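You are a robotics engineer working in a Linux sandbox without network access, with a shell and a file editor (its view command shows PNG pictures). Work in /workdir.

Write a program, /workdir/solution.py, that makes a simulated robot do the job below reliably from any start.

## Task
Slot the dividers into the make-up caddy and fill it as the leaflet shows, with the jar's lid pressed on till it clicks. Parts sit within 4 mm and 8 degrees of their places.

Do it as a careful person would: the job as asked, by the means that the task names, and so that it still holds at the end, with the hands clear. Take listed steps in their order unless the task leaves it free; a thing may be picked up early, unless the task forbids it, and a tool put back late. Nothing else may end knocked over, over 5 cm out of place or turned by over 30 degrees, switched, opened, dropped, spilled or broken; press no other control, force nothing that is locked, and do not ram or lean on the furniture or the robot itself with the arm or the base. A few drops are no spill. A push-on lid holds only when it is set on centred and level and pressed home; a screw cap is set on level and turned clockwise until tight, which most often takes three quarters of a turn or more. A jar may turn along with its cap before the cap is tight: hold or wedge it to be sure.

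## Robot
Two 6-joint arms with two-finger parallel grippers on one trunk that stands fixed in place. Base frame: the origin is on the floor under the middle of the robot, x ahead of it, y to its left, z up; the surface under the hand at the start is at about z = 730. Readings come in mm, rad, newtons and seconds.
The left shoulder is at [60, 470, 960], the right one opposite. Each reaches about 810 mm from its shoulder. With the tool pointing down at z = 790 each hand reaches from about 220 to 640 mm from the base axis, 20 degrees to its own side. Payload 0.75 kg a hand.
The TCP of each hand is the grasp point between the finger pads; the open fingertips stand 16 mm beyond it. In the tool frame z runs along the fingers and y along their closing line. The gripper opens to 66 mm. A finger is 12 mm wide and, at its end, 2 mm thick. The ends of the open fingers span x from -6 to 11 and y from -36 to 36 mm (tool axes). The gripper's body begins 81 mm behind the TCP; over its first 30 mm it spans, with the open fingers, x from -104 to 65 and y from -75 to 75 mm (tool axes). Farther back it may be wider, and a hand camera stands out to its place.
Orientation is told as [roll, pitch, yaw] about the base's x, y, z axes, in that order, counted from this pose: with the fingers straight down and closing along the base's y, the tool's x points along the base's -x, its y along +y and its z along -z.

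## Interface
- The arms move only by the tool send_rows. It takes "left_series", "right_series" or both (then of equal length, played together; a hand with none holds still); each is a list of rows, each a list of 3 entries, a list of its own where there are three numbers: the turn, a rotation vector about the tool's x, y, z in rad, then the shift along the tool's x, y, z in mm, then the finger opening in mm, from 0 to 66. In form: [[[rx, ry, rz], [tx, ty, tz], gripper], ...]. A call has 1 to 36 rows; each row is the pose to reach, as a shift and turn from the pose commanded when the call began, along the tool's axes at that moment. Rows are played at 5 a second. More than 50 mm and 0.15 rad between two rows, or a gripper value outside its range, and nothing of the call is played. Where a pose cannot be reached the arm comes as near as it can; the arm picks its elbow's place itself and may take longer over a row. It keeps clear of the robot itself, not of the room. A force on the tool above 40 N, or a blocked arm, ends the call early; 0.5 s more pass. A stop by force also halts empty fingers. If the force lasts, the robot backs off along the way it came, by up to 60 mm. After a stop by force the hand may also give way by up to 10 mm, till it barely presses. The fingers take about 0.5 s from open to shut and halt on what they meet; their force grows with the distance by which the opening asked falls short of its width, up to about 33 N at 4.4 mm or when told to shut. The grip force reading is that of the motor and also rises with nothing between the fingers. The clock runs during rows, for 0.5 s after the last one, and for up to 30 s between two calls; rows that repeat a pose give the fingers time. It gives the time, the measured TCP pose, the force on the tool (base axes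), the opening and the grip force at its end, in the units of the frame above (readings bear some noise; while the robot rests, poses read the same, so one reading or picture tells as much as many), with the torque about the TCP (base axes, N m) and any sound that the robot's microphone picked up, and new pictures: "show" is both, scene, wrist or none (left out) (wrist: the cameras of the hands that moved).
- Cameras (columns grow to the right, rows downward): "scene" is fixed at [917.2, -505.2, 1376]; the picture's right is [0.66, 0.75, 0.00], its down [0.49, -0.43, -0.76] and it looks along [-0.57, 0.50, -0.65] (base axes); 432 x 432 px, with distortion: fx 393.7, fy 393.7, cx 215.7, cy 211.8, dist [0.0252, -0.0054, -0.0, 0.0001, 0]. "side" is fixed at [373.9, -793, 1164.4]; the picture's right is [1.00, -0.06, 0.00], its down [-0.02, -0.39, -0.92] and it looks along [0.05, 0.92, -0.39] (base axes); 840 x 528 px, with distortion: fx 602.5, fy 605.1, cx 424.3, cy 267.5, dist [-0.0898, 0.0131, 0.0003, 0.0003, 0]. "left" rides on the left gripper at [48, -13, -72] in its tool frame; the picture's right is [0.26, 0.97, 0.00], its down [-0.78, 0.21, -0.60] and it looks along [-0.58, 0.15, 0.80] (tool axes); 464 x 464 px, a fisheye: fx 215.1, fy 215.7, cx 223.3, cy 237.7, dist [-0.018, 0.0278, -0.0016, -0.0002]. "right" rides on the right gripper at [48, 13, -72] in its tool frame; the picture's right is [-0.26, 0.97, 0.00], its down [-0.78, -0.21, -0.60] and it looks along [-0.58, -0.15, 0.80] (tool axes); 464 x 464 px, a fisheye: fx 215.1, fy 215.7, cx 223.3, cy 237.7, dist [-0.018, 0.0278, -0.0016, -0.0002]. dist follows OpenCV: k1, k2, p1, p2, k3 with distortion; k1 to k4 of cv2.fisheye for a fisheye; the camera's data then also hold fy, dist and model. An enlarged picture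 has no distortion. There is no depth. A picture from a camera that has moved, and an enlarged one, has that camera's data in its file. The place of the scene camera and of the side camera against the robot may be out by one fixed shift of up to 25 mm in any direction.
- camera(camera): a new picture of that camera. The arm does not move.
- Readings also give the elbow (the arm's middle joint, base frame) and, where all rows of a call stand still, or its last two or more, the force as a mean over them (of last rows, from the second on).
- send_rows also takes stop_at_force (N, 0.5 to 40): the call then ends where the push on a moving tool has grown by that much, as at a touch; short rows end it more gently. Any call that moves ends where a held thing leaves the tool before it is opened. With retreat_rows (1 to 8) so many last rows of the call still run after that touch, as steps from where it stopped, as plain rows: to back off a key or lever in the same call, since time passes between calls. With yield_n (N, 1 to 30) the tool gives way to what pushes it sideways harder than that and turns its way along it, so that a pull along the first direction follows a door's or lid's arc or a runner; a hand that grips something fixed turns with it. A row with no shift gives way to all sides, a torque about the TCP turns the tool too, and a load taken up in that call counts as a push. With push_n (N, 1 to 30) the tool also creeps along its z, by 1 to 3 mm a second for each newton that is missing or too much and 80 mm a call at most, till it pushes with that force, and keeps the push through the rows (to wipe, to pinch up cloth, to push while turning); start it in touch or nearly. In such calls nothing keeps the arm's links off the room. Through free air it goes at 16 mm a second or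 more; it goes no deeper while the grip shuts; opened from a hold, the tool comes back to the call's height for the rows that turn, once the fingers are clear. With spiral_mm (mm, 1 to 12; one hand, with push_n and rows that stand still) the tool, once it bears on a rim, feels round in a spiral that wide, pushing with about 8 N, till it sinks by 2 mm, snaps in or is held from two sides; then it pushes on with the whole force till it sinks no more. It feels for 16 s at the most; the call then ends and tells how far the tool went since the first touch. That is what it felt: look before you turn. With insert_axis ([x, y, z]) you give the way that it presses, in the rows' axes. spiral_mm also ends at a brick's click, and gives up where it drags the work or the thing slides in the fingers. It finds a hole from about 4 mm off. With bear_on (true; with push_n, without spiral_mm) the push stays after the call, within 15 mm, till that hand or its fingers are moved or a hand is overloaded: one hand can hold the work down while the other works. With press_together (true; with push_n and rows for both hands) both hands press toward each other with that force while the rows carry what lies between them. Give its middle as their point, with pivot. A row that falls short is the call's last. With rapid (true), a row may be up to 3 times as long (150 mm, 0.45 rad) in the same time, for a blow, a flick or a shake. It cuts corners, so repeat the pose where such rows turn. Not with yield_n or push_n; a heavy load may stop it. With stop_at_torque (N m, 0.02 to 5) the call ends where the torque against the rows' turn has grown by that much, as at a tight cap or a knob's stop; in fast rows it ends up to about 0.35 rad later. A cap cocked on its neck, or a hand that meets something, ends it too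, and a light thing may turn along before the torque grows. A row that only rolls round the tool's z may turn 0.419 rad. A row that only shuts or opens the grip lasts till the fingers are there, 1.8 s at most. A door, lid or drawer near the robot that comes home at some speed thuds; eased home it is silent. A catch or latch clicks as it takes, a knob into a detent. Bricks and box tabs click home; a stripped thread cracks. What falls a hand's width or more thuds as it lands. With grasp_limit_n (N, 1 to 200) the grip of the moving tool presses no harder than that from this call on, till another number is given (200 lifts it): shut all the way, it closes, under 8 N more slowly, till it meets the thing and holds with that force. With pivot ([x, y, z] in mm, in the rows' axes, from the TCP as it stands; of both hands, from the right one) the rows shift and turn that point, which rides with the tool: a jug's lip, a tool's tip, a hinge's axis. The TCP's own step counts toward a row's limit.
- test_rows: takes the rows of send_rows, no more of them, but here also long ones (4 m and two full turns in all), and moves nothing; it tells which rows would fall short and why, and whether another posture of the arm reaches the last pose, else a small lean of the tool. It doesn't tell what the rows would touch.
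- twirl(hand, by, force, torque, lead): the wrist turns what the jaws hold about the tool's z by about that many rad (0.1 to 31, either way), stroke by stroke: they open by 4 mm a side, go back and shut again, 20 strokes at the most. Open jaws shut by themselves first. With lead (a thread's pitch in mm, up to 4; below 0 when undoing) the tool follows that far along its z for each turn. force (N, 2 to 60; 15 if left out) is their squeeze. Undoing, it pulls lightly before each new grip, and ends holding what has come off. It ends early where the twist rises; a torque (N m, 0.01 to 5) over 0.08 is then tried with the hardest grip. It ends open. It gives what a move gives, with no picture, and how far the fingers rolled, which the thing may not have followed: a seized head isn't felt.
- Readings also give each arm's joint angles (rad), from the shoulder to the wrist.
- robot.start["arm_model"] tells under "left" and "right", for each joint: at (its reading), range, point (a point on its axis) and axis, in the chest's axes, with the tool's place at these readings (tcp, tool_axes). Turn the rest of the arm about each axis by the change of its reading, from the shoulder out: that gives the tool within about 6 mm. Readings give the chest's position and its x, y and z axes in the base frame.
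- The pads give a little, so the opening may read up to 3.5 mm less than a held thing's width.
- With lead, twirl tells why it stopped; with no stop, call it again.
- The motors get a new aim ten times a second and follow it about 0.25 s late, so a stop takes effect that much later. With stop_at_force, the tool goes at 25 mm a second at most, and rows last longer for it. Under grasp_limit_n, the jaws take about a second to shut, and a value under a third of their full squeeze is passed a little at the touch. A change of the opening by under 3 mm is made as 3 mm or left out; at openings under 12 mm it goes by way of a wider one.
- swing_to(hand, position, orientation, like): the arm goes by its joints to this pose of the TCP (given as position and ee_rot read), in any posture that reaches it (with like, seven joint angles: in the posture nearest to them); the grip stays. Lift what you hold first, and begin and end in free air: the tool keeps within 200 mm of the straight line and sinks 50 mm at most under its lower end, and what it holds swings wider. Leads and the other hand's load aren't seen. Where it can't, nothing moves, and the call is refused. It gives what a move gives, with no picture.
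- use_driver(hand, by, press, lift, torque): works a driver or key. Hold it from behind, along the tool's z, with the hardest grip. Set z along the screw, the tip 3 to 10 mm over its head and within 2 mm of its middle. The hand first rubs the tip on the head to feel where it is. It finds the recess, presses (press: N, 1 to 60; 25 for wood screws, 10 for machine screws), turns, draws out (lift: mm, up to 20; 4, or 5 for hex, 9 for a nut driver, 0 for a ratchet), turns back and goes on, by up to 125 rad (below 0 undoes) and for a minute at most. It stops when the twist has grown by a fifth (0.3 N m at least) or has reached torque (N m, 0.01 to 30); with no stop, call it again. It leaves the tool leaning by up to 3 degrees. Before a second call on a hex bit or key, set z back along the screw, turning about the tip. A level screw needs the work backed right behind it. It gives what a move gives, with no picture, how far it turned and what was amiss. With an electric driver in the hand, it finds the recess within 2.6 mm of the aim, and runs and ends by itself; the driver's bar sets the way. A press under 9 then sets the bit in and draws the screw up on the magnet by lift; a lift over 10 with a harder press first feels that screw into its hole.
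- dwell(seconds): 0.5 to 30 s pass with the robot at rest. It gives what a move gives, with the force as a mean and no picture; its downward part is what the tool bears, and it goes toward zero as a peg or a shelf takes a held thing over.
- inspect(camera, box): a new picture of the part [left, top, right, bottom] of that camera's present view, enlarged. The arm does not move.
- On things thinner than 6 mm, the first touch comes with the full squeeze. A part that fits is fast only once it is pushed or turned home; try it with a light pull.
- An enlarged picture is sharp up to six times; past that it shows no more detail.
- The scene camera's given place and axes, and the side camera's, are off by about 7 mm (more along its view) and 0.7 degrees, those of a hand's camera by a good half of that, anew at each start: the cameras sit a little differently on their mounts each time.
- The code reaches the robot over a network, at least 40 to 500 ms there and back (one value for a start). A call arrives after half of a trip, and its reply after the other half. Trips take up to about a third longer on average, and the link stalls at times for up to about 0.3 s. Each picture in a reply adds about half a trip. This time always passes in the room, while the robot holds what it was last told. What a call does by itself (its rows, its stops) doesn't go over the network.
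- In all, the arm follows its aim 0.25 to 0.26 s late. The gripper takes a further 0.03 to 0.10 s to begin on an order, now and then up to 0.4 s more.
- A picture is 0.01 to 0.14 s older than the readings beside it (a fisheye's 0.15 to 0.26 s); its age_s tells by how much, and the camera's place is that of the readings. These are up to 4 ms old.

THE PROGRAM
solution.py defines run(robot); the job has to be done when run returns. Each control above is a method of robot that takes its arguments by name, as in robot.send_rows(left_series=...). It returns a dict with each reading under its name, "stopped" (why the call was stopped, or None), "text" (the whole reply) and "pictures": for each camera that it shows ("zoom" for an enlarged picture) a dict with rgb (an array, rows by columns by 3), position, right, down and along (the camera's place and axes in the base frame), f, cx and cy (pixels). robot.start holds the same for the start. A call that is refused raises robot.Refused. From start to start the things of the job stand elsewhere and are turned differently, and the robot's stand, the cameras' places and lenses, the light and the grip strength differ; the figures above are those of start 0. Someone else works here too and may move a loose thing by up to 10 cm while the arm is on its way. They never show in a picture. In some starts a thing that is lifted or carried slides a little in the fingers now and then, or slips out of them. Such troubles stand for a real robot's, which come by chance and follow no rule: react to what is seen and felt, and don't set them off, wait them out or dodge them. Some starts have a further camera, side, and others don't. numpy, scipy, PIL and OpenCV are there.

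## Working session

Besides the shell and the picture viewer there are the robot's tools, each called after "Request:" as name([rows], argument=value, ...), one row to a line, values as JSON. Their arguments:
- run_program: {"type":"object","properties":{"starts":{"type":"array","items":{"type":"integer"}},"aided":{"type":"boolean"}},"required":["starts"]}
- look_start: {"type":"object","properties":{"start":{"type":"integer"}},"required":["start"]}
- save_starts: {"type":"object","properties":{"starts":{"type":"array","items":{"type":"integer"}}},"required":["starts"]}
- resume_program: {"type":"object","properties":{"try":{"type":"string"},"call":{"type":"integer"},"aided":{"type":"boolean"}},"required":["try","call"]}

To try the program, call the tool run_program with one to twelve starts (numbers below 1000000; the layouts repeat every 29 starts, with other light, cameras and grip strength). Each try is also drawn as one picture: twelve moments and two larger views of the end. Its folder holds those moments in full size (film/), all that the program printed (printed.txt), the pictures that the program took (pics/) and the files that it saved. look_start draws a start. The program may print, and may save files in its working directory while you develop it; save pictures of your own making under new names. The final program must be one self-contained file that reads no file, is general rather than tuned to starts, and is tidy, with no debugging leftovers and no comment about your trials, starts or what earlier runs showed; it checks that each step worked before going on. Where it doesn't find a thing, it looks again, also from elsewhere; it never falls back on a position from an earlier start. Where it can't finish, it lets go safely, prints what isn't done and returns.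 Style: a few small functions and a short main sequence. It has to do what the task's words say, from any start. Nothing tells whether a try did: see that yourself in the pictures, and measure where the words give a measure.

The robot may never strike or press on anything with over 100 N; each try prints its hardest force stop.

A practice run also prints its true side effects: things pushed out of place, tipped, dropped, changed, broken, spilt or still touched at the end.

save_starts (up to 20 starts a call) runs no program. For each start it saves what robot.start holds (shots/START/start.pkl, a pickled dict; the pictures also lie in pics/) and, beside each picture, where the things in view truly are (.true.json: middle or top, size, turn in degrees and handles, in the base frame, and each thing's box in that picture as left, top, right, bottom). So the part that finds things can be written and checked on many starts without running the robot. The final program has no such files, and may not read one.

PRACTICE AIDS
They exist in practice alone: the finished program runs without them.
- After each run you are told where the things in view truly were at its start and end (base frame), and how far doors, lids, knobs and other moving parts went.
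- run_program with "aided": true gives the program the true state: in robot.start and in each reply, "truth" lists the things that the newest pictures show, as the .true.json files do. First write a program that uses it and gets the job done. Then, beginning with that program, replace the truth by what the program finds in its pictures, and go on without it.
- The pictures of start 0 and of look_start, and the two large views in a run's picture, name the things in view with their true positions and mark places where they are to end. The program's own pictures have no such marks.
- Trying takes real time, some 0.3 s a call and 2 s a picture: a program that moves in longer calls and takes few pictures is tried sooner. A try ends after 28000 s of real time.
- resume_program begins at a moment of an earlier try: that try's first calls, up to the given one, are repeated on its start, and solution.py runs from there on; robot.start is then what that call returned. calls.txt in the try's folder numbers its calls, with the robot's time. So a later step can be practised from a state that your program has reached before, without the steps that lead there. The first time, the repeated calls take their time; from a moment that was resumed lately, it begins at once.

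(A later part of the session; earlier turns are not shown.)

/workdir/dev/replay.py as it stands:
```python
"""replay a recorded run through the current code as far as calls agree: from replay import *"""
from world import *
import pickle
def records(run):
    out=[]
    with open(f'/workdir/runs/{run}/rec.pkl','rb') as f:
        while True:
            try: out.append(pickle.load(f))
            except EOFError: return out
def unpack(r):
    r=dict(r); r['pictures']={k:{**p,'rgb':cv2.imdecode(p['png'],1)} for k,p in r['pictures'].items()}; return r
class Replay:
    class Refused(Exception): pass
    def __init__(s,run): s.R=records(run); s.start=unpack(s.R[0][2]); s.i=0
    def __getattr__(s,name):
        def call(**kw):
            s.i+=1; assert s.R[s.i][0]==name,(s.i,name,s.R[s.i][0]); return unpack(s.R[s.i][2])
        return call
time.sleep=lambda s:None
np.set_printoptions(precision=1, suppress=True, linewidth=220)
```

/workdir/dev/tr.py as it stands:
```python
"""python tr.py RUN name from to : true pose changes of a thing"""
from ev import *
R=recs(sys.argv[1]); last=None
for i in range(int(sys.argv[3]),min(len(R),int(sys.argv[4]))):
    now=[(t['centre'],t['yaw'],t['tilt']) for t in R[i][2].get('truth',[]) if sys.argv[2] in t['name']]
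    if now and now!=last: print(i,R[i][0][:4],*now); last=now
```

```bash
cd /workdir; cat src/h_*.py src/i_*.py; cat dev/z_dev.py; cat dev/st.py
```

```text
# ---------------------------------------------------------------- skills

def misfit(part, goal):
    """How far a part is from a pose: the largest shift of its lower corners, at the best of its spins."""
    corners = part.moved(pose()).corners().clip(max=(999, 999, 50))
    if len(spins(part.name)) > 4:
        corners = corners * UP
    return norm(apply(part.pose, corners) - apply(goal @ spins(part.name), corners), axis=2).max(1).min()


def proud(part, goal):
    """How far each corner of a part stands above where it would be at a pose."""
    return (part.corners() - part.moved(goal).corners())[:, 2]


def past_fingers(tool, out):
    """The direction nearest to a way out in which open fingers slide past what is between them."""
    return unit(out - tool[:3, 1] * (out @ tool[:3, 1]))


def let_go(bench, arm, out):
    arm.load, arm.exit = None, past_fingers(arm.tool(), out)
    arm.set_jaws(arm.grip.opening)
    bench.retreat(arm)


def sight(bench, arm, part, least):
    """Looks at the part that is to be taken, and returns how far it is from where it was expected."""
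    expected = part.pose
    if bench.carrier():
        bench.examine(arm, part)
    elif bench.look(arm)[1][part].share < least:
        raise Trouble(f"the {part.name} is not where it was")
    return misfit(part, expected)


def reach(bench, route):
    """Brings open fingers round a part. Returns the arm, and the point of the part that it is to pinch."""
    part, giver = route.part, bench.carrier()
    for _ in range(3):
        cost, arm, grip, grasp, out = route.grasp(giver)
        if cost == np.inf:
            raise Trouble(f"no hand can get at the {part.name}")
        if not giver:
            bench.park(bench.other(arm))
        arm.grip, arm.opening, arm.exit = grip, grip.opening, past_fingers(part.pose @ grasp, out)
        bench.travel(arm, arm.solve(bench.standoff(arm, part.pose @ grasp, arm.exit)))
        if sight(bench, arm, part, 0.4) < 6:
            break
    arm.approach(shift(*-10 * arm.exit) @ bench.standoff(arm, part.pose @ grasp, arm.exit), arm.exit, 1.5)
    arm.line(part.pose @ grasp, BRISK)
    sight(bench, arm, part, 0.25)
    if norm(offset(arm.tool(), part.pose @ grasp)[:3]) > 2:
        arm.settle(0.7)
        arm.approach(part.pose @ grasp, arm.exit, 1.5)
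    return arm, apply(grasp, PADS)


def take(bench, route):
    """Takes hold of a part where it rests, or out of the other hand."""
    part, giver, (arm, pinch) = route.part, bench.carrier(), reach(bench, route)
    hold = inverse(arm.tool()) @ part.pose
    arm.set_jaws(0)
    if not arm.grips():
        raise Trouble(f"the fingers shut to {arm.width} mm on the {part.name}")
    arm.load, arm.exit, arm.hold = part, UP, shift(y=-apply(hold, pinch)[1]) @ hold
    bench.seated.pop(part, None)
    if giver:
        let_go(bench, giver, giver.outward)
        bench.park(giver)
    else:
        bench.haunts[part] = part.pose, route.step.goal()


def lower(arm, target, force, clicks=False):
    """Lowers the load to a pose, and pushes harder, up to a force, till it is there or has clicked."""
    tool = target @ inverse(arm.hold)
    arm.line(tool, SLOW)
    for push in range(3, force + 1, 3):
        if arm.force[2] > 33 or (arm.load.clicked if clicks else arm.tool()[2, 3] < tool[2, 3] + 2):
            break
        arm.push(push)


def enter(bench, arm, step):
    """Lines the load up over its seat and feeds it in. Returns whether it got past the rim."""
    rim, *stops = step.stops
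    arm.approach(step.goal(rim + 3) @ inverse(arm.hold), UP, 2)
    bench.examine(arm, step.part)
    if misfit(step.part, step.goal(rim + 3)) > step.play:
        arm.approach(step.goal(rim + 3) @ inverse(arm.hold), UP, step.play)
    for height in stops:
        lower(arm, step.goal(height), 3)
        bench.examine(arm, step.part)
        if proud(step.part, step.goal(height)).max() > 3.2 + step.play or misfit(step.part, step.goal(height)) > 12:
            return False
        arm.settle(0.5)
    return True


def press_home(bench, arm, step):
    """Takes the load down to the bottom of its seat. Returns whether it is seen, or for the lid heard, to be home."""
    clicks = step.part.name == "jar lid"
    for _ in range(1 if clicks else 2):
        lower(arm, step.goal(-1), step.force, clicks)
        arm.push(0)
        bench.examine(arm, step.part)
        if step.part.clicked if clicks else proud(step.part, step.goal()).mean() < 1.5:
            return True
    return False


def centre(bench, arm, step):
    """Slides the seated load, and with it what it sits in, to its very place."""
    for _ in range(4):
        if misfit(arm.load, bench.place(step)) < max(1.6, step.play):
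            return
        arm.settle(0.7)
        arm.line(shift(*(bench.place(step) - arm.load.pose)[:3, 3]) @ arm.tool(), SLOW)
        bench.examine(arm, arm.load)


def put(bench, arm, step):
    """Feeds the load into its seat, and tries afresh where it catches."""
    for _ in range(6):
        if enter(bench, arm, step) and press_home(bench, arm, step):
            return
        arm.line(step.goal(step.stops[0] + 10) @ inverse(arm.hold), BRISK)
        arm.settle()
    raise Trouble(f"the {step.part.name} does not go into its place")


def leave(bench, arm, step):
    """Lets go of a seated part and checks that it has stayed."""
    let_go(bench, arm, UP)
    bench.examine(arm, step.part)
    if misfit(step.part, step.goal()) > 2.5 + step.play:
        raise Trouble(f"the {step.part.name} has not stayed in its place")
    middle = shift(*step.part.middle)
    step.part.pose = upright(step.part.pose @ middle) @ inverse(middle)
    step.part.pose[2, 3] = step.goal()[2, 3]
    bench.seated[step.part] = step


def carry(bench, route):
    """Brings the load into its seat, by way of the mat or the other hand where need be."""
    part = route.part
    bench.retreat(bench.carrier())
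    for leg in range(8):
        arm = bench.carrier()
        cost, kind, at = route.next_stop(arm, bench.other(arm), 3 * leg)
        if cost == np.inf:
            break
        bench.park(bench.other(arm))
        if kind == "air":
            bench.travel(arm, arm.solve(at @ inverse(arm.hold)))
            bench.look(arm)
            part.pose = arm.tool() @ arm.hold
            take(bench, route)
            continue
        step = route.step if kind == "goal" else Step(part, bench.board, at)
        arm.hold = arm.hold @ inverse(at) @ step.goal()
        at_rim = step.goal(step.stops[0]) @ inverse(arm.hold)
        bench.travel(arm, arm.solve(bench.standoff(arm, at_rim, UP)))
        bench.watch(arm, at_rim)
        bench.examine(arm, part)
        if norm(offset(at_rim, step.goal(step.stops[0]) @ inverse(arm.hold))[:3]) > 5:
            continue
        put(bench, arm, step)
        if kind == "goal":
            return
        leave(bench, arm, step)
        take(bench, route)
        bench.retreat(bench.carrier())
    raise Trouble(f"no way was found for the {part.name}")


def move(bench, step):
    """Takes a part to its seat. One that is in its seat already is only pressed home and centred."""
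    part = step.part
    if part in bench.lost or step.base in bench.lost:
        raise Trouble(f"the {part.name} or its place is not to be seen")
    route = Route(bench.arms, step, bench.obstacles(part))
    if not bench.carrier():
        take(bench, route)
    part.pose = bench.carrier().tool() @ bench.carrier().hold
    sunk = misfit(part, step.goal()) < 15 and abs((part.pose - step.goal())[2, 3]) < 3
    if sunk:
        bench.watch(bench.carrier(), bench.carrier().tool())
    if not (sunk and press_home(bench, bench.carrier(), step)):
        carry(bench, route)
    centre(bench, bench.carrier(), step)
    leave(bench, bench.carrier(), step)


def complete(bench, step):
    """Does one step, and takes hold again where the part has come to rest off its place."""
    for tolerance in (2.5, 3, 3):
        move(bench, step)
        if misfit(step.part, bench.place(step)) < max(tolerance, 2 * step.play):
            return


def take_stock(bench):
    """Notes what the hands still hold, gets them clear, and looks over the table."""
    for arm in sorted((arm for arm in bench.arms if arm.grip), key=lambda arm: bool(arm.load)):
        arm.set_jaws(arm.opening)
        if arm.load and not arm.grips(66):
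            bench.lost.append(arm.load)
            arm.load = None
        if arm.opening == 0 and not arm.load:
            arm.set_jaws(arm.grip.opening)
        bench.retreat(arm)
    bench.survey()


# ---------------------------------------------------------------- the job

PASSES = 10


def leaflet_steps(bench):
    first, second, handle, brush, toner, stand, lid, holder, jar, cream, cologne, *lipsticks = bench.parts

    def groove(part, side):
        return Step(part, bench.tray, shift(38 * side, 0, 6) @ turn(z=np.pi / 2), (26, 20, 10), 0.7, 12)

    def cell(part, column, row):
        return Step(part, bench.tray, shift(76 * column, 35.5 * row, 6), (36, 28, 8), 1.2)

    return [groove(first, 1), groove(second, -1),
            Step(handle, bench.tray, shift(z=6), (36, 30, 20, 12), 0.7, 12),
            cell(toner, 0, 1), cell(jar, 1, 1), cell(stand, -1, 1),
            Step(lid, jar, shift(z=52.5), (6,), 0.7, 45), Step(brush, stand, shift(z=14), (42, 36, 18), 0.8),
            cell(holder, -1, -1), cell(cream, 1, -1), cell(cologne, 0, -1)] + [
        Step(lipstick, holder, shift(x, y, 26), (26, 20, 10), 0.6, 6) for lipstick, (x, y) in zip(lipsticks, WELLS)]


def undone(bench, steps):
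    """The steps whose part is not in its place. A part that bears others is judged, and slid, by way of them."""
    bases = [step.base for step in bench.seated.values()]
    return [step for step in steps if bench.seated.get(step.part) is not step or step.part in bench.lost
            or step.part not in bases and misfit(step.part, bench.place(step)) > 3.4]


def plan(bench, steps):
    things = bench.obstacles()
    in_sight = [step for step in steps if step.part in things and step.base in things]
    return clearing(bench.arms, things, bench.board, in_sight) + steps


def give_up(bench, steps):
    """Puts back what a hand still holds, and tells what is not done."""
    with suppress(Trouble):
        take_stock(bench)
        if bench.carrier():
            part = bench.carrier().load
            move(bench, Step(part, bench.board, bench.haunts[part][0], (36, 28, 8)))
        for arm in bench.arms:
            bench.park(arm)
    print("Not done:", ", ".join(step.part.name for step in undone(bench, steps)) or "the last check")


def run(robot):
    bench = Bench(robot)
    steps, queue = leaflet_steps(bench), []
    for _ in range(PASSES):
        try:
            take_stock(bench)
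            queue = queue if bench.carrier() else plan(bench, undone(bench, steps))
            if not queue:
                print("The caddy is complete.")
                return
            while queue:
                complete(bench, queue[0])
                queue.pop(0)
        except Trouble as trouble:
            print("Setback:", trouble)
    give_up(bench, steps)


# ================= development harness =================
import pickle, os, traceback
cv2.setNumThreads(1)
np.set_printoptions(precision=1, suppress=True, linewidth=220)
class Dev: quiet=False; costs=''; text=''; calls=0; log=None; rec=None; t=0; pics=0; truth=None; overlay=True; bench=None
def say(*a): Dev.quiet or print(f'[{Dev.calls} {Dev.t:.0f}s c{time.process_time():.0f}]',*a,file=Dev.log,flush=True)
def short(t): return t.name.replace('cotton ','').replace('cold ','').replace('lipstick holder','holder').replace('brush stand','stand').replace('jar lid','lid').split()[0][:5]
def six(o): return f'{o[:3]}{o[3:]/DEG}'
class Recorder:
    def __init__(s,robot):
        s.robot=robot; s.start=robot.start; s.Refused=robot.Refused; s.keep('start',{},robot.start)
    def keep(s,name,kw,r):
        Dev.text=r['text']; Dev.t=r.get('time_s',Dev.t); Dev.truth=r.get('truth',Dev.truth)
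        if Dev.rec:
            d=dict(r); d['pictures']={k:{**{a:b for a,b in p.items() if a!='rgb'},'png':cv2.imencode('.png',p['rgb'])[1]} for k,p in r.get('pictures',{}).items()}
            pickle.dump((name,kw,d),Dev.rec); Dev.rec.flush()
    def __getattr__(s,name):
        def call(**kw):
            r=getattr(s.robot,name)(**kw); Dev.calls+=1; s.keep(name,kw,r); return r
        return call
def wrap(owner,name,after=None,before=None):
    f=owner[name] if isinstance(owner,dict) else getattr(owner,name)
    def g(*a,**k):
        pre=before(*a,**k) if before else None
        r=f(*a,**k)
        if after: after(r,pre,*a,**k)
        return r
    owner.__setitem__(name,g) if isinstance(owner,dict) else setattr(owner,name,g)
def overlay(view,things,others,tag):
    if not Dev.overlay: return
    k=2 if view.fisheye else 1; im=cv2.resize(view.rgb,None,fx=k,fy=k,interpolation=cv2.INTER_CUBIC)
    e=Edges(view,things,others,3); p,m,w=e.match(things,0.9)
    for u,ww in zip(e.pixels,w): cv2.circle(im,tuple((((u+.5)*k-.5)*16).round().astype(int).tolist()),20,(0,255,0) if ww>0.12 else (255,0,0),-1,cv2.LINE_AA,4)
    os.makedirs('ov',exist_ok=True); cv2.imwrite(f'ov/{Dev.calls}{tag}.jpg',im[...,::-1])
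def _sent(r,pre,arm,commands):
    extra=[l for l in Dev.text.split('\n') if not l.startswith(('time_s','left_','right_','chest','left joints','right joints'))]
    say(f'   {arm.name[0]} {len(commands)}r at',arm.tool()[:3,3],'off',six(offset(arm.tool(arm.aim),arm.tool())),'F',np.array(arm.force),'w',arm.width,*extra)
wrap(Arm,'send',_sent)
def _reg(r,pre,b,arm,picture,joints,*blurs):
    v,m=r; cam,poses=pre; n=sum(x.count for x in m.values()); sh=sum(x.share*(x.count+1) for x in m.values())/(n+1)
    mv=lambda t:offset(poses[t],t.pose)[:3]
    say(f'  look {arm.name[0]}{"" if v.fisheye else " zoom"} {sh:.2f}/{n}',six(offset(cam,v.pose)),' '.join(f'{short(t)} {m[t].share:.2f}/{m[t].count}'+(str(mv(t)) if norm(mv(t))>1.2 else '') for t in m if m[t].count>15 and (m[t].share<.6 or norm(mv(t))>1.2)))
    if joints is arm.joints: overlay(v,list(m),b.known(b.scenery),'')
wrap(Bench,'register',_reg,lambda b,arm,p,j,*bl:(arm.tool(j)@arm.mount,{t:t.pose for t in b.fixtures+b.parts}))
def _exam(r,pre,b,arm,part):
    ms,own,second,start=b.dbg
    say('  exam',*ms[1:],six(offset(start,part.pose)),'part at',part.pose[:3,3],'tilt',part.pose[:2,2]/DEG,'yaw %.1f'%(np.arctan2(part.pose[1,0],part.pose[0,0])/DEG))
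    for v,tag in ((own,'a'),(second,'b')): overlay(v,list({part,*b.known(b.fixtures+b.parts)}),b.known(b.scenery)+[a.body() for a in b.arms],tag)
wrap(Bench,'examine',_exam)
wrap(Bench,'survey',lambda r,pre,b,*a:say('SURVEY lost',[t.name for t in b.lost],' '.join(f'{short(t)}{t.pose[:3,3].round().astype(int)}'+(f't{tilt(t.pose)/DEG:.0f}' if tilt(t.pose)>.03 else '') for t in b.parts+b.scenery[1:2]+[b.tray])))
wrap(Route,'grasp',lambda r,pre,R,*a:say(f' grasp {R.part.name} cost {r[0]:.1f}',r[1].name,r[2],'lean %.0f'%np.degrees(np.arctan2(-r[3][2,0],-r[3][2,2]))))
wrap(Route,'next_stop',lambda r,pre,R,*a:say(f' next {r[1]} cost {r[0]:.1f}',r[2][:3,3]))
class Saver(pickle.Pickler):
    def persistent_id(s,o): return 'ROBOT' if isinstance(o,Recorder) else o.__name__ if isinstance(o,type) and globals().get(o.__name__) is o else None
def _move(b,step):
    Dev.bench=b; say('MOVE',step.part.name,'to',step.base.name)
    b.dbg=None
    with open(f'state{Dev.calls}.pkl','wb') as f: Saver(f).dump(b)
wrap(globals(),'move',lambda r,pre,b,step:say('DONE',step.part.name,'in',step.base.name,(inverse(step.goal())@step.part.pose)[:3,3],'tray',b.tray.pose[:2,3]),_move)
wrap(globals(),'check',lambda r,pre,v,t,at,k:say('  check',short(t),at[:3,3],f'{r.share:.2f}/{r.count}') if r.share<.65 else 0)
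wrap(globals(),'enter',lambda r,pre,*a:say(' ENTER',r))
wrap(globals(),'press_home',lambda r,pre,*a:say(' HOME',r))
def _quiet(*a): Dev.quiet=True
def _planned(r,pre,*a): Dev.quiet=False; say('PLAN',*[short(s.part)+('^' if s.base.name=='board' else '') for s in r],Dev.costs); Dev.costs=''
wrap(globals(),'plan',_planned,_quiet)
def _diff(r,pre,arms,things,steps): Dev.costs+=f" {short(steps[-1].part)}{'^' if steps[-1].base.name=='board' else ''}:{r:.1f}"
wrap(globals(),'difficulty',_diff)
def _trouble(s,why): say('TROUBLE',why); Exception.__init__(s,why)
Trouble.__init__=_trouble
def load_state(path,robot):
    class Loader(pickle.Unpickler):
        def persistent_load(s,n): return robot if n=='ROBOT' else globals()[n]
    b=Loader(open(path,'rb')).load()
    for t in b.scenery+b.fixtures+b.parts: at=t.pose; t.__dict__.clear() if False else None; t.__dict__.pop('skin',0); t.__dict__.pop('feelers',0); t.__init__(t.name,SHAPES[t.name],at)
    return b
real_run=run
def run(robot,record=True):
    Dev.log=Dev.log or open('log.txt','w'); Dev.rec=open('rec.pkl','wb') if record else None
    robot=Recorder(robot)
    if RESUME:
        def init(b,robot): b.__dict__.update(load_state(RESUME,robot).__dict__)
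        Bench.__init__=init; Dev.calls=int(RESUME.split('state')[-1][:-4])
    try: real_run(robot)
    except Exception: say(traceback.format_exc()); print(traceback.format_exc()[-600:])
    print(f'calls {Dev.calls} t {Dev.t:.0f} cpu {time.process_time():.0f}')
"""loading saved benches with the current code"""
from replay import *
import io,lab
def revive(f,robot=None):
    class Loader(pickle.Unpickler):
        def persistent_load(s,n): return robot if n=='ROBOT' else None if n=='NONE' else getattr(lab,n)
    o=Loader(f).load(); b=o[0] if isinstance(o,tuple) else o
    for t in b.scenery+b.fixtures+b.parts: at=t.pose; t.__dict__.pop('skin',0); t.__dict__.pop('feelers',0); t.__init__(t.name,SHAPES[t.name],at)
    return o
def state(run,n,robot=None): return revive(open(f'/workdir/runs/{run}/state{n}.pkl','rb'),robot)
def states(run): return sorted(int(f.split('state')[-1][:-4]) for f in glob.glob(f'/workdir/runs/{run}/state*.pkl'))
def runs(p): return sorted(os.path.basename(d) for d in glob.glob(f'/workdir/runs/{p}*'))
class Tape:
    """a robot that plays a record back from call i on, whatever moves are asked for"""
    class Refused(Exception): pass
    def __init__(s,run,i=0): s.R=records(run); s.start=unpack(s.R[0][2]); s.i=i
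    def send_rows(s,**kw):
        j=s.i
        while j+1<len(s.R) and s.R[j+1][0]=='send_rows': j+=1
        return next(s.R[k][2] for k in range(j,-1,-1) if s.R[k][0] in ('send_rows','start'))
    def camera(s,camera,box=None):
        s.i+=1
        while s.R[s.i][0]=='send_rows': s.i+=1
        assert s.R[s.i][1]['camera']==camera; return unpack(s.R[s.i][2])
    inspect=camera
def spy(name):
    calls=[]; f=getattr(lab,name)
    def g(*a,**k): r=f(*a,**k); calls.append((a,r)); return r
    setattr(lab,name,g); return calls
```

```bash
cd /workdir/dev; cat lg.sh lc.sh; ls ../runs | tail -14; grep -n "TROUBLE\|SURVEY\|PLAN\|MOVE\|DONE\|check" ../runs/015_start99/log.txt | cut -c1-330 | head -70
```

```text
#!/bin/bash
# lg.sh RUN from to : condensed log
awk -v a=$2 -v b=$3 '{n=substr($1,2)+0} n>=a && n<=b' /workdir/runs/$1/log.txt | grep -v "${4:- look }" | sed -E 's/^\[([0-9]+) [^]]*\] +/\1 /; s/\[ +/[/g; s/ +\]/]/g; s/  +/ /g' | cut -c1-190
#!/bin/bash
# lc.sh RUN from to : very condensed log
/workdir/dev/lg.sh $1 $2 $3 | sed -E 's/exam ([^ ]+ [^ ]+) .*part at/exam \1/; s/\]\[[^]]*\] F/] F/; s/ stops so far.*//' | cut -c1-110
013_start7
014_start1
015_start100
015_start101
015_start102
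015_start103
015_start105
015_start106
015_start108
015_start110
015_start111
015_start96
015_start97
015_start99
32:[19 38s c26] SURVEY lost [] short[-218    0    0] short[-268    0    0] handl[-319    0    0] blush[325 116   0] toner[193 103   0] stand[-167  136    0]t7 lid[275  11   0] holde[-190 -127    0] pad[180  11   0] cream[ 137 -131    0] colog[395 136 -10] gold[  27 -155    0] gold[-255  162   -3]t90 gold[ 11 161  -2]t90 gold[-10
33:[19 38s c62] PLAN gold^ gold^ short short handl toner pad stand lid blush holde cream colog gold gold gold gold  short:7.2 short:4.1 handl:5.6 toner:1.8 pad:3.5 stand:3.4 lid:1.8 blush:3.3 holde:5.0 cream:1.8 colog:1.6 gold:1.8 gold:10.5 gold^:7.1 gold:2.0 gold:inf gold^:35.5 gold:2.5 gold:7.4
34:[19 38s c62] MOVE gold lipstick to board
86:[58 145s c72] DONE gold lipstick in board [0.1 0.4 0. ] tray [-0.2 46.1]
87:[58 145s c72] MOVE gold lipstick to board
195:[141 310s c87] DONE gold lipstick in board [-0.8  2.1 -0. ] tray [-0.3 45.5]
196:[141 310s c87] MOVE short divider to tray
275:[202 430s c96] TROUBLE the short divider has not stayed in its place
299:[225 482s c98]   check stand [-166.   132.8   -0.1] 0.64/448
300:[225 482s c99] SURVEY lost [] short[37 47  5]t2 short[-269    0    0] handl[-319    0    0] blush[325 116   0] toner[194 103   0] stand[-166  133    0]t4 lid[276  10   0] holde[-190 -128    0] pad[180  10   0] cream[ 137 -132    0] colog[396 137 -10] gold[  26 -155    0] gold[ -61 -120    0] gold[260 -98   0] gold[-104  177 
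301:[225 482s c112] PLAN short short handl toner pad stand lid blush holde cream colog gold gold gold gold  short:2.5 short:4.1 handl:5.9 toner:1.8 pad:3.5 stand:3.4 lid:1.8 blush:3.3 holde:5.0 cream:1.8 colog:1.6 gold:1.8 gold:2.0 gold:2.5 gold:7.3
302:[225 482s c112] MOVE short divider to tray
341:[255 536s c116] DONE short divider in tray [-0.3 -0.2  0. ] tray [-2.8 46.2]
342:[255 536s c116] MOVE short divider to tray
415:[311 631s c125] DONE short divider in tray [-0.  -0.1  0. ] tray [-2.  45.8]
416:[311 631s c125] MOVE handle divider to tray
469:[352 703s c130] DONE handle divider in tray [0.4 0.1 0. ] tray [-1.9 46.3]
470:[352 703s c130] MOVE toner bottle to tray
512:[383 759s c136] DONE toner bottle in tray [-1.2  1.2 -0. ] tray [-1.9 46.2]
513:[383 759s c136] MOVE cotton pad jar to tray
565:[422 828s c149] DONE cotton pad jar in tray [2.4 0.3 0. ] tray [ 4.4 46.9]
566:[422 828s c149] MOVE brush stand to tray
609:[454 886s c159] DONE brush stand in tray [-0.3 -0.6  0. ] tray [ 0.8 46.2]
610:[454 886s c159] MOVE jar lid to cotton pad jar
662:[494 948s c166] TROUBLE the jar lid has not stayed in its place
686:[517 997s c168]   check short [36.3 46.2  6. ] 0.60/161
687:[517 997s c169]   check pad [82.2 81.8  6. ] 0.42/208
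688:[517 997s c169] SURVEY lost [] short[36 46  6] short[-40  46   6] handl[-2 46  6] blush[326 116   0] toner[-4 83  6] stand[-79  81   6] lid[74 81 58] holde[-190 -128    0] pad[82 82  6] cream[ 137 -132    0] colog[396 136 -10] gold[  26 -155    0] gold[ -61 -120    0] gold[260 -98   0] gold[-103  177  -10] leafl[-88 271 -10]
689:[517 997s c194] PLAN lid^ pad lid blush holde cream colog gold gold gold gold  pad:12.4 pad^:6.6 pad:7.3 lid^:1.8 pad:4.4 lid:1.8 blush:3.3 holde:4.9 cream:1.8 colog:1.6 gold:1.8 gold:2.0 gold:2.5 gold:7.3
690:[517 997s c194] MOVE jar lid to board
700:[525 1044s c195] TROUBLE stopped in row 22 (right hand): the force on the tool passed its limit at 57 N (the readings are from after the stop); the commanded pose is now the measured one
724:[548 1090s c197]   check short [36.6 45.9  6. ] 0.62/165
725:[548 1090s c198]   check pad [82.2 81.8  6. ] 0.07/176
726:[548 1090s c198]   check pad [181.    9.9  -0. ] 0.03/256
727:[548 1090s c198]   check pad [74.3 81.6  6. ] 0.11/182
746:[566 1131s c204]   check short [37.  46.1  6. ] 0.64/303
747:[566 1131s c205]   check colog [395.8 136.2 -10. ] 0.64/429
748:[566 1131s c206]   check pad [181.    9.9  -0. ] 0.02/560
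749:[566 1131s c206]   check pad [74.3 81.6  6. ] 0.10/431
768:[584 1173s c212]   check short [36.  46.1  6. ] 0.65/317
769:[584 1173s c214]   check pad [181.    9.9  -0. ] 0.02/697
770:[584 1173s c214]   check pad [74.3 81.6  6. ] 0.09/470
771:[584 1173s c218] SURVEY lost ['cotton pad jar'] short[36 46  6] short[-40  46   6] handl[-2 46  6] blush[326 116   0] toner[-4 83  6] stand[-79  82   6] lid[75 81 56] holde[-190 -128    0] pad[82 82  6] cream[ 137 -132    0] colog[396 136 -10] gold[  27 -155    0] gold[ -61 -120    0] gold[260 -98   0] gold[-104  177  -10] l
772:[584 1173s c218] MOVE jar lid to board
775:[586 1187s c218] TROUBLE stopped in row 23 (right hand): the force on the tool passed its limit at 54 N (the readings are from after the stop); the commanded pose is now the measured one
799:[609 1232s c220]   check short [36.  46.1  6. ] 0.58/187
800:[609 1232s c221]   check handl [-2.  46.1  6. ] 0.64/386
801:[609 1232s c221]   check pad [181.    9.9  -0. ] 0.02/376
802:[609 1232s c222]   check pad [74.3 81.6  6. ] 0.08/201
821:[627 1274s c228]   check short [36.3 46.1  6. ] 0.64/329
822:[627 1274s c230]   check pad [181.    9.9  -0. ] 0.02/610
823:[627 1274s c230]   check pad [74.3 81.6  6. ] 0.09/473
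842:[645 1316s c238]   check pad [181.    9.9  -0. ] 0.02/665
843:[645 1316s c239]   check pad [74.3 81.6  6. ] 0.09/523
844:[645 1316s c243] SURVEY lost ['cotton pad jar'] short[36 46  6] short[-40  46   6] handl[-2 46  6] blush[326 116   0] toner[-4 83  6] stand[-78  82   6] lid[303 -61 245]t17 holde[-190 -128    0] pad[82 82  6] cream[ 137 -132    0] colog[396 136 -10] gold[  26 -155    0] gold[ -61 -120    0] gold[260 -98   0] gold[-104  177  
845:[645 1316s c243] MOVE jar lid to board
848:[647 1331s c244] TROUBLE stopped in row 23 (right hand): the force on the tool passed its limit at 54 N (the readings are from after the stop); the commanded pose is now the measured one
872:[670 1377s c247]   check pad [181.    9.9  -0. ] 0.03/417
873:[670 1377s c247]   check pad [74.3 81.6  6. ] 0.05/282
892:[688 1417s c254]   check pad [181.    9.9  -0. ] 0.03/677
893:[688 1417s c254]   check pad [74.3 81.6  6. ] 0.07/494
912:[706 1459s c261]   check pad [181.    9.9  -0. ] 0.03/686
913:[706 1459s c262]   check pad [74.3 81.6  6. ] 0.11/403
914:[706 1459s c266] SURVEY lost ['cotton pad jar'] short[36 46  6] short[-40  46   6] handl[-2 46  6] blush[325 116   0] toner[-4 84  6] stand[-78  82   6] lid[302 -62 239]t18 holde[-190 -128    0] pad[82 82  6] cream[ 137 -132    0] colog[396 136 -10] gold[  26 -155    0] gold[ -61 -120    0] gold[260 -98   0] gold[-104  177  
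915:[706 1459s c266] MOVE jar lid to board
918:[708 1473s c266] TROUBLE stopped in row 23 (right hand): the force on the tool passed its limit at 50 N (the readings are from after the stop); the commanded pose is now the measured one
942:[731 1518s c268]   check short [36.1 46.   6. ] 0.62/185
943:[731 1518s c269]   check pad [181.    9.9  -0. ] 0.02/343
944:[731 1518s c269]   check pad [74.3 81.6  6. ] 0.13/255
963:[749 1558s c276]   check pad [181.    9.9  -0. ] 0.04/598
```

```bash
cd /workdir/dev; ./lg.sh 015_start99 395 494 zzz | cut -c1-170; python tr.py 015_start99 "cotton pad jar" 383 520; python tr.py 015_start99 tray 383 520
```

```text
395 look r 0.82/636 [-1.1 0. -0.7][-0.1 0. 0.1] tray 0.73/210[1.7 0.3 0.] short 0.64/32[1.7 0.2 -0.] handl 0.63/34[1.7 0.3 0.] cream 0.74/77[-1.9 -0.9 0.] gold 0.96/45[-1
396 look l zoom 0.88/25 [0.2 0. 0.][-0. 0. 0.] 
396 exam 0.64/306 0.80/390 [-0.2 -0.2 0.4][-0.1 0.1 0.] part at [71.6 81.8 121.9] tilt [0.5 -0.7] yaw 0.3
397 r 12r at [78.3 79.6 86.4] off [1.5 -2.9 -12.8][-1.2 -0.4 -0.2] F [4.6 1.7 2.7] w 52.8
398 r 9r at [77.7 81.7 95.3] off [0.9 -0.7 -3.9][-0.4 -0.2 0.1] F [4.7 2. 1.7] w 52.8
399 r 9r at [77.1 81.8 95.5] off [0.4 -0.7 -3.8][-0.2 -0.3 -0.] F [5.4 4. 1.3] w 52.8
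400 look r 0.76/593 [-1.4 0.3 0.1][0. -0.1 0.] tray 0.61/177[1.8 0.4 -0.] short 0.41/16[1.8 0.2 -0.] handl 0.88/76[1.8 0.4 -0.] toner 0.86/115[-1.8 0.2 0.]
401 look l zoom 0.77/246 [0.1 -0. -0.2][0. -0. 0.] tray 0.41/33 toner 0.93/68[1.7 0.5 0.]
401 exam 0.62/309 0.90/322 [0.1 -0. 0.1][-0. 0. -0.] part at [75.3 81.5 41.3] tilt [-0.3 0.2] yaw -0.1
402 r 8r at [78.6 83.5 97.8] off [0. 0.9 -1.3][-0.1 -0.2 -0.1] F [5.2 2.6 3.] w 52.8
403 r 5r at [79.3 82.4 89.9] off [0.7 -0.2 1.7][0.2 -0. -0.1] F [4.3 2.1 3.9] w 52.8
404 look r 0.75/580 [-0. 0.2 0.2][0. -0.1 -0.] tray 0.60/187 toner 0.92/116[-1.6 -0.4 0.]
405 look l zoom 0.71/253 [0.4 0. -0.1][0. 0. 0.] tray 0.34/31 short 0.60/61 toner 0.95/59[1.7 0.4 0.]
405 exam 0.61/308 0.92/297 [-0. -0. -0.][-0.1 0. -0.] part at [78.6 82.2 35.8] tilt [-0.1 -0.1] yaw -0.4
406 r 7r at [78.5 82. 68.4] off [-1.2 -0.7 0.2][-0.2 0.2 0.2] F [2.2 2.1 2.2] w 52.8
407 look r 0.72/497 [-0. -0.4 0.4][0. -0. -0.] tray 0.55/158 toner 0.80/122[-1.6 -0.3 -0.]
408 look l zoom 0.56/274 [0.3 -0. 0.][-0. 0. 0.] tray 0.38/38 short 0.16/76 toner 0.94/53[1.8 0.3 0.]
408 exam 0.64/307 0.93/176 [-0.1 -0.1 -0.][-0.1 0.1 -0.] part at [77.4 80.9 14.6] tilt [0.3 0.3] yaw 0.0
408 ENTER True
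409 r 4r at [80.3 82.4 60.3] off [-0.4 -0.3 1.1][-0.1 -0. 0.4] F [5.1 3.1 4.2] w 52.8
410 r 3r at [80.3 82.3 60.3] off [-0.4 -0.3 1.1][-0. 0. 0.4] F [5.6 3.3 5.8] w 52.8
411 look r 0.64/478 [-0.1 -0.1 -0.][0. 0. -0.] tray 0.50/150 handl 0.44/96 toner 0.84/120[-1.5 -0.5 -0.]
412 look l zoom 0.64/259 [0.9 -0. 0.3][-0.1 -0.2 -0.1] tray 0.37/37 short 0.59/86 toner 0.82/27[3.2 -0. 0.]
412 exam 0.58/308 0.90/134 [-0.1 -0.1 -0.2][-0.1 0.4 -0.] part at [79.3 81.6 6.] tilt [0.5 0.1] yaw 0.2
412 HOME True
413 r 4r at [80.4 82.6 60.1] off [-1.6 -0. -0.3][-0.2 0.2 -0.3] F [15. 8.2 0.3] w 52.8
414 look r 0.62/476 [0.1 -0.1 0.][0. 0. -0.] tray 0.47/151 handl 0.38/95 toner 0.82/122[-2.7 0.2 -0.]
415 look l zoom 0.58/259 [0.2 0.1 0.1][-0. -0. -0.] tray 0.36/38 short 0.38/85 toner 0.86/27[3.1 -0.3 -0.]
415 exam 0.56/308 0.93/131 [0.4 -0.1 0.2][-0.1 -0.6 0.] part at [79.8 81.7 6.] tilt [0.1 0.4] yaw -0.1
416 r 3r at [80.7 82.6 60.2] off [-1.4 -0.3 0.1][-0. 0.2 -0.] F [16.1 8.5 3.1] w 52.8
417 look r 0.61/472 [0.2 -0. 0.][0. 0. 0.] tray 0.49/149 handl 0.35/93 toner 0.81/120[-2.8 0.4 -0.]
418 look l zoom 0.62/260 [0.1 0.1 0.1][-0. -0. -0.] tray 0.36/38 short 0.49/86 toner 0.86/27[3.1 -0.3 -0.]
418 exam 0.61/308 0.92/131 [0.1 -0. 0.][-0.1 0.1 -0.] part at [80.1 81.8 6.1] tilt [0.5 0.5] yaw -0.1
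419 r 3r at [82. 83. 59.9] off [-0.2 0.1 -0.2][-0.1 0.2 -0.1] F [9. 4.2 -0.9] w 65.6
420 r 9r at [83.9 83.1 108.6] off [1.8 0.3 -1.4][0.3 -0.4 -0.1] F [-1.3 -1.7 -5.3] w 65.6
421 look r 0.69/1017 [1.4 0.3 -0.4][-0.1 0.1 -0.] tray 0.59/208 short 0.38/41 toner 0.87/142[-3. 0.2 0.] holde 0.65/93[1.5 0.5 -0.] pad 0.54/209[1.8 0.6 -0.]
422 look l zoom 0.76/522 [0.2 -0.1 -0.1][0. 0.1 0.] tray 0.38/44 toner 0.97/29[3. -0.2 -0.] pad 0.83/259[2.1 -1.1 -0.]
422 exam 0.57/206 0.78/238 [0.8 -0.2 0.2][-0.3 -0.2 0.] part at [82.6 82.2 6.4] tilt [0.3 0.8] yaw -0.2
422 DONE cotton pad jar in tray [2.4 0.3 0.] tray [4.4 46.9]
422 MOVE brush stand to tray
422 grasp brush stand cost 3.4 left Grip(x=-3, z=47, width=56, opening=66) lean 30
423 r 29r at [418.2 -80.8 291.8] off [1.7 0.1 1.8][0.6 0.1 -0.1] F [3.8 0.4 0.9] w 65.6
424 l 17r at [-173.3 122.8 91.4] off [0.5 -3.3 -5.2][-0.2 0. -0.1] F [1.4 -1.5 3.1] w 65.6
425 look l 0.78/447 [-1.8 -0.8 0.6][0. -0.1 -0.1] stand 0.69/230[1.5 0.9 -0.] gold 0.98/55[3.6 0.4 0.]
426 l 7r at [-173.2 126.3 85.1] off [-1.4 -0.6 -1.5][-0.2 0.3 0.] F [-1.8 0.6 2.8] w 65.6
427 l 9r at [-172. 128.2 88.5] off [-0.3 1.4 1.8][0. -0.3 0.2] F [2.2 -2.4 3.5] w 65.6
428 l 9r at [-171.4 127.5 87.1] off [0.3 0.7 0.4][0.2 -0. -0.2] F [2.9 -0.9 3.4] w 65.6
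429 l 5r at [-170. 126.9 56.9] off [0.1 0.3 0.2][-0.1 -0.1 0.1] F [-4.9 5.5 3.3] w 65.6
430 look l 0.63/325 [-0.5 -0.2 0.2][0. -0.2 -0.1] tray 0.57/50 stand 0.55/204
431 l 3r at [-169.7 127.1 57.] off [0.7 0.7 0.1][-0.1 -0.3 -0.] F [-4.7 4.4 2.8] w 55.7
432 l 6r at [-170.9 127. 73.5] off [-1.1 -0.1 -3.5][-0.2 0.4 0.5] F [-1.6 0.7 -6.6] w 55.7
432 next goal cost 1.8 [-71. 81.6 6.]
433 l 23r at [-75.1 78.3 176.8] off [1.5 -0.1 -2.9][-0.4 0.3 0.1] F [2.9 -1.7 2.2] w 55.7
434 r 19r at [33.5 1.5 244.2] off [-0.6 -2.9 2.2][0.1 0.1 0.2] F [-4.1 -4.6 -1.3] w 65.6
435 look r 0.75/931 [2.9 0.9 0.9][-0.1 0.1 -0.1] tray 0.72/191[-2.2 0.3 0.] short 0.36/63[-2.2 0.3 -0.] short 0.53/37[-2.2 0.4 0.] handl 0.68/150[-2.2 0.3 0.] holde 0.92/
436 look l 0.74/759 [3.7 0.2 -0.7][0.1 0.3 0.1] tray 0.88/194[-1.6 -0.4 -0.] short 0.39/37[-1.6 -0.4 -0.] short 0.59/65[-1.6 -0.3 -0.] handl 0.51/153[-1.6 -0.4 -0.] lid 0
437 look r zoom 0.89/319 [0.1 0.1 -0.1][-0. -0. 0.1] 
437 exam 0.89/257 0.49/271 [-5.1 -0.5 1.6][1.1 3.2 -0.1] part at [-71.8 81.1 119.7] tilt [3.8 -0.9] yaw 0.2
438 l 12r at [-78.8 80.1 101.2] off [-0.2 -0.1 0.2][0. -0.2 0.2] F [2.1 -2.1 1.6] w 55.7
439 look l 0.79/588 [-0.3 0.4 0.][0. -0. 0.] short 0.39/63 handl 0.46/70
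440 look r zoom 0.80/455 [-0. 0.1 -0.2][0. 0. 0.] short 0.32/21
440 exam 0.81/254 0.49/260 [-0.3 0.2 0.2][0.4 0.2 0.] part at [-75.6 82.3 45.5] tilt [-0. -0.4] yaw 0.1
441 l 5r at [-78.8 80. 89.7] off [-0.1 -0.3 -0.2][0.1 0.1 -0.1] F [-2.9 1. 1.9] w 55.7
442 look l 0.77/559 [-0.1 0.1 -0.][0. 0. 0.] short 0.42/66 handl 0.38/49
443 look r zoom 0.77/473 [-0.1 -0. -0.1][0. -0. -0.] short 0.19/30
443 exam 0.76/252 0.55/252 [0.2 0.4 -0.][0.3 -0.2 0.] part at [-75.3 82. 33.8] tilt [-0. -0.4] yaw -0.1
444 l 7r at [-78.1 80.4 71.1] off [0.6 0.2 1.2][0.2 -0.2 -0.2] F [-0.8 0.9 1.4] w 55.7
445 look l 0.78/467 [-0. -0.3 -0.5][-0.1 0. -0.] short 0.44/70 handl 0.44/42
446 look r zoom 0.76/481 [-0.1 -0.1 0.][0. -0. -0.] short 0.29/47
446 exam 0.72/238 0.67/198 [-0.1 -0.5 -0.1][-0.5 0.1 -0.] part at [-74.5 81.2 14.5] tilt [-0.1 0.3] yaw -0.3
446 ENTER True
447 l 4r at [-78.9 80.3 61.4] off [-0.2 -0.1 0.5][-0.3 -0. 0.2] F [3.1 -2.2 3.3] w 55.7
448 l 3r at [-78.9 80.3 61.4] off [-0.2 -0.1 0.5][-0.3 -0. 0.2] F [2.5 -1.7 3.9] w 55.7
449 look l 0.78/411 [0. -0. 0.5][0.1 0. 0.] handl 0.46/38
450 look r zoom 0.75/459 [-0. 0. -0.][0. -0. -0.] tray 0.57/29 short 0.33/51
450 exam 0.78/225 0.68/180 [0.1 0.2 -0.][0.1 -0. 0.] part at [-75.3 81.7 6.] tilt [-0.1 0.1] yaw 0.1
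450 HOME True
451 l 3r at [-78.5 80.1 62.2] off [0.2 -0.3 0.7][-0.3 -0.1 -0.1] F [0.5 0.4 3.1] w 65.6
452 l 11r at [-80.8 84.9 125.2] off [-0.6 1.9 3.1][0.5 -0.2 0.1] F [-0.7 -0.6 -4.8] w 65.6
453 look l 0.68/931 [0.1 0.1 -0.1][0. -0.1 0.] short 0.51/40 short 0.52/65 handl 0.47/92 stand 0.38/211
454 look r zoom 0.69/753 [-0.1 -0. 0.1][-0. -0. -0.] short 0.34/52 stand 0.49/262
454 exam 0.56/213 0.51/262 [-0.1 -1.1 -0.2][-1.1 -0.2 -0.] part at [-75.4 80.6 5.8] tilt [-0.3 1.2] yaw 0.1
454 DONE brush stand in tray [-0.3 -0.6 0.] tray [0.8 46.2]
454 MOVE jar lid to cotton pad jar
454 grasp jar lid cost 1.8 right Grip(x=0, z=22, width=18, opening=34) lean 18
455 l 26r at [-476.4 -205.4 293.4] off [-1.6 0.7 3.4][0.3 -0.6 0.1] F [4. 0.5 0.2] w 65.6
456 r 17r at [278.6 9.5 68.9] off [-0.2 -0.7 -3.5][-0.4 0.2 0.2] F [1. 0. 3.6] w 33.6
457 look r 0.83/760 [-1.5 -0.5 -1.1][0. 0.1 0.] toner 0.83/57[-0.3 -1.5 -0.] lid 0.84/158[-2.8 0.5 0.] gold 0.94/107[-3.5 1.1 0.]
458 r 6r at [276.6 11.6 63.3] off [0.5 0.9 0.9][0.1 -0.3 -0.5] F [3.6 -0.7 3.3] w 33.6
459 r 6r at [276.1 9.3 31.7] off [0. -1.3 -0.8][0. 0.1 0.3] F [1.8 -0.2 4.] w 33.6
460 look r 0.84/600 [-0.4 -0. 0.3][0.1 -0.1 0.1] handl 0.59/72
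461 r 3r at [275.8 9.1 31.7] off [0. -1.4 -1.][-0. 0.1 0.2] F [0.1 0.5 6.3] w 16.6
462 r 8r at [276. 9.5 70.7] off [0.2 0.4 -1.1][-0.2 -0.2 0.2] F [-1.6 0.8 -5.8] w 16.6
462 next goal cost 0.9 [84.1 81.2 58.5]
463 r 18r at [85.9 81.3 125.] off [1.5 0.5 -1.5][0.1 -0.1 0.2] F [2.2 1.9 3.7] w 16.6
464 l 27r at [37.9 -83.6 205.4] off [0.6 -0.9 -4.9][0.2 0.8 -0.2] F [-3.7 11.6 -0.5] w 65.6
465 look l 0.87/823 [-0.1 0. -0.3][-0. 0.1 0.2] stand 0.77/65[-1.2 0.3 0.]
466 look r 0.72/616 [-0.6 -0.6 0.][-0.1 -0. -0.] handl 0.47/132
467 look l zoom 0.81/341 [-0. -0.8 -0.5][0.2 -0. 0.] pad 0.82/282[-1.3 -0.3 -0.]
467 exam 0.72/166 0.90/248 [-0. -0.1 0.2][0.3 0.2 0.] part at [84.9 81. 93.1] tilt [0.1 -0.3] yaw 0.0
468 r 7r at [82.6 80.8 98.6] off [-0.7 -0.7 -0.7][0.2 0. -0.] F [2.5 1.8 3.9] w 16.6
469 look r 0.66/516 [0.3 0.2 0.3][-0.1 -0.1 -0.1] short 0.60/71 handl 0.35/91 pad 0.50/129[1.4 0.4 -0.]
470 look l zoom 0.76/376 [0. 0.1 -0.1][0. -0. -0.] pad 0.72/228[-1.4 -0.2 0.]
470 exam 0.79/167 0.91/242 [0. 0.1 -0.][0.1 0. -0.] part at [82.7 81.3 67.] tilt [0. -0.2] yaw -0.2
471 r 9r at [82.9 81.2 99.6] off [-0.4 -0.5 0.3][-0. -0.1 -0.] F [2.7 2.2 3.2] w 16.6
471 ENTER True
472 r 4r at [82.8 81.9 91.2] off [-0.4 0.2 1.9][0.1 -0. 0.1] F [-0.1 0.6 6.3] w 16.6
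473 r 3r at [82.4 82.7 91.] off [-0.8 1. 1.7][0.3 0.2 0.] F [-0.4 0.2 11.8] w 16.6
474 r 3r at [82.4 83.2 90.9] off [-0.9 1.5 1.7][0.4 0.2 -0.] F [6.3 3.7 16.4] w 16.6
475 r 3r at [82.4 83.2 90.9] off [-0.9 1.5 1.6][0.3 0.4 -0.1] F [4.8 3.6 15.3] w 16.6
476 r 3r at [82.4 83.2 90.7] off [-0.9 1.5 1.5][0.4 0.4 -0.1] F [9.2 5.3 20.1] w 16.6
477 r 3r at [82.3 83. 90.8] off [-1. 1.3 1.6][0.4 0.4 -0.2] F [2.2 1.5 19.6] w 16.6
478 r 3r at [82.7 82.6 89.8] off [-0.5 0.9 0.5][0.3 0.3 0.1] F [3.8 2.7 21.] w 16.6 heard: snap
479 r 3r at [82.6 82.6 89.7] off [-0.6 0.9 0.4][0.3 0.3 0.1] F [-2.2 -0.6 10.8] w 16.6
480 look r 0.66/478 [-0.1 -0.1 0.3][-0. -0. -0.] handl 0.32/74 pad 0.53/112
481 look l zoom 0.88/302 [0.1 0.1 0.][-0. -0. 0.] pad 0.93/141[-1. -1. 0.]
481 exam 0.82/167 0.93/239 [-0. -0. 0.][-0.2 -0.2 -0.] part at [82.1 82.7 58.2] tilt [0.1 -0.] yaw -0.0
481 HOME True
482 r 5r at [76.1 82.9 90.5] off [0.1 1.3 0.3][-0.2 -0.5 -0.2] F [-6.8 -4.5 1.1] w 16.6
483 look r 0.57/491 [0.1 0.2 0.2][0. 0.1 -0.] handl 0.32/81 pad 0.28/150
484 look l zoom 0.58/324 [0.2 -0. -0.1][0. 0. 0.] pad 0.26/144
484 exam 0.77/147 0.90/194 [-0.1 0.1 -0.1][0.2 0.2 -0.] part at [75.8 83.4 59.] tilt [-0.1 -0.1] yaw -0.3
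485 r 3r at [74.2 83. 91.] off [-1.6 1.7 0.7][0.4 0.1 -0.1] F [-0.4 -1.1 0.3] w 16.6
486 look r 0.57/499 [0.2 -0. -0.3][-0. -0.1 0.] handl 0.35/81 pad 0.29/166
487 look l zoom 0.56/340 [0.1 -0. -0.1][0. 0. 0.] pad 0.25/159
487 exam 0.73/147 0.88/189 [0.1 -0.1 0.1][-0.1 -0.2 -0.] part at [74.2 83.4 58.9] tilt [-0.2 -0.4] yaw -0.4
488 r 4r at [75.5 80.9 90.1] off [-0. -0.7 -0.2][-0.2 0. 0.3] F [13.2 8.7 0.4] w 16.6
489 look r 0.58/489 [-0.1 -0.1 0.1][-0. 0. -0.] handl 0.36/79 pad 0.32/150
490 look l zoom 0.62/332 [0. 0. 0.][-0. -0. 0.] pad 0.29/145
490 exam 0.78/151 0.91/194 [-0.1 0. -0.][0. 0.1 -0.] part at [75.1 81.2 58.4] tilt [0. -0.2] yaw -0.1
491 r 3r at [76. 80.1 89.4] off [0.6 -1.4 -1.][-0.2 0. 0.2] F [9.3 6.6 -1.7] w 33.6
492 r 6r at [75.6 77.6 116.9] off [-0.4 -2.4 -2.5][-0.6 0.1 0.5] F [-1.3 -0.2 -6.4] w 33.6
493 look r 0.70/718 [0.3 0.1 -0.1][0. -0. -0.] handl 0.44/121 pad 0.33/123
494 look l zoom 0.76/566 [0. 0. -0.][0. -0. -0.] pad 0.28/123
494 exam 0.87/155 0.92/246 [0. -0. 0.1][-0. 0.1 -0.] part at [75.3 81.2 58.5] tilt [0.1 -0.2] yaw -0.1
494 TROUBLE the jar lid has not stayed in its place
383 insp ([433.0, -223.0, 769.0], -95.0, 0)
390 send ([432.0, -223.0, 769.0], -95.0, 0)
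391 send ([430.0, -224.0, 787.0], -95.0, 0)
392 send ([513.0, -122.0, 891.0], -73.0, 1)
397 send ([510.0, -127.0, 802.0], -73.0, 1)
398 send ([512.0, -127.0, 810.0], -73.0, 0)
399 send ([513.0, -126.0, 811.0], -73.0, 0)
400 came ([513.0, -126.0, 810.0], -73.0, 0)
402 send ([514.0, -129.0, 813.0], -74.0, 0)
403 send ([513.0, -130.0, 805.0], -73.0, 0)
406 send ([512.0, -129.0, 784.0], -73.0, 0)
409 send ([513.0, -131.0, 775.0], -73.0, 0)
474 send ([514.0, -130.0, 775.0], -73.0, 0)
482 send ([515.0, -124.0, 775.0], -73.0, 0)
485 send ([515.0, -122.0, 775.0], -73.0, 0)
486 came ([515.0, -123.0, 775.0], -73.0, 0)
488 send ([513.0, -123.0, 775.0], -73.0, 0)
383 insp ([485.0, -45.0, 756.0], -95.0, 0)
```

```bash
cd /workdir/dev; ./lg.sh 015_start99 383 396 zzz | cut -c1-250; rm -f ../view/a.png; cat ov.py; python ov.py 015_start99 800 2 394 395 400 411
```

```text
383 look l zoom 0.81/1000 [0.1 -0.1 0.][0. 0. 0.] handl 0.52/88
383 exam 0.81/153 0.84/199 [0.5 -0.5 -0.1][-0.3 -0.4 0.] part at [-3. 82.6 6.5] tilt [-0.1 0.3] yaw -0.3
383 DONE toner bottle in tray [-1.2 1.2 -0.] tray [-1.9 46.2]
383 MOVE cotton pad jar to tray
383 grasp cotton pad jar cost 3.6 right Grip(x=0, z=44, width=54, opening=66) lean 24
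384 l 25r at [-475. -206.4 289.5] off [-0.2 -0.2 -0.5][-0. -0.3 -0.2] F [7.6 -0.4 2.5] w 65.6
385 r 27r at [180.4 10.4 98.] off [-1.5 0.1 3.6][-0. 0.6 -0.3] F [2.7 1. 3.6] w 65.9
386 look r 0.78/910 [-0.1 -0.4 -0.3][0.1 -0.1 0.] holde 0.47/77[-0.8 -1.3 0.] cream 0.69/95[-1.2 -0. 0.]
387 r 6r at [181.2 9.8 83.6] off [-1.2 -0.4 -0.8][0.2 0.1 -0.] F [3.6 0.5 4.] w 65.9
388 r 5r at [182.2 8.6 54.6] off [-0.2 -1.5 0.3][-0.1 0. 0.2] F [3. 1.3 4.4] w 65.9
389 look r 0.77/778 [-0.1 -0. 0.][0. -0. 0.] cream 0.50/23[1.1 1.3 -0.]
390 r 3r at [181.7 8.7 54.3] off [-0.6 -1.4 -0.][-0.1 0.1 0.1] F [2.7 1.8 3.7] w 52.8
391 r 6r at [182.6 6.9 72.1] off [0.9 -1.8 -2.2][-0.3 -0.3 0.4] F [-1.7 -0.1 -6.6] w 52.8
391 next goal cost 2.9 [74.3 81.6 6.]
392 r 19r at [74. 81.9 176.8] off [-1.1 -0.2 10.2][0.9 0.4 0.1] F [8.5 4.2 3.8] w 52.8
393 l 28r at [28.2 -79.6 200.8] off [-0.9 3.1 -2.5][0.1 0.4 0.1] F [2.5 -6.3 0.4] w 65.6
394 look l 0.87/889 [-0.3 -0.1 -0.6][0.1 0.1 -0.1] 
395 look r 0.82/636 [-1.1 0. -0.7][-0.1 0. 0.1] tray 0.73/210[1.7 0.3 0.] short 0.64/32[1.7 0.2 -0.] handl 0.63/34[1.7 0.3 0.] cream 0.74/77[-1.9 -0.9 0.] gold 0.96/45[-1.6 -0.4 0.] gold 0.8
396 look l zoom 0.88/25 [0.2 0. 0.][-0. 0. 0.] 
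396 exam 0.64/306 0.80/390 [-0.2 -0.2 0.4][-0.1 0.1 0.] part at [71.6 81.8 121.9] tilt [0.5 -0.7] yaw 0.3
import sys,cv2,numpy as np
# ov.py run size cols call...
run,size,cols=sys.argv[1],int(sys.argv[2]),int(sys.argv[3]); ims=[]
for c in sys.argv[4:]:
    r=run
    if ':' in c: r,c=c.split(':')
    im=cv2.imread(f'/workdir/runs/{r}/ov/{c}.jpg'); im=cv2.resize(im,(size,size),interpolation=cv2.INTER_AREA); cv2.putText(im,c,(5,20),0,.7,(0,255,255),2); ims.append(im)
while len(ims)%cols: ims.append(ims[0]*0)
cv2.imwrite('/workdir/view/a.png',np.vstack([np.hstack(ims[i:i+cols]) for i in range(0,len(ims),cols)]))
```

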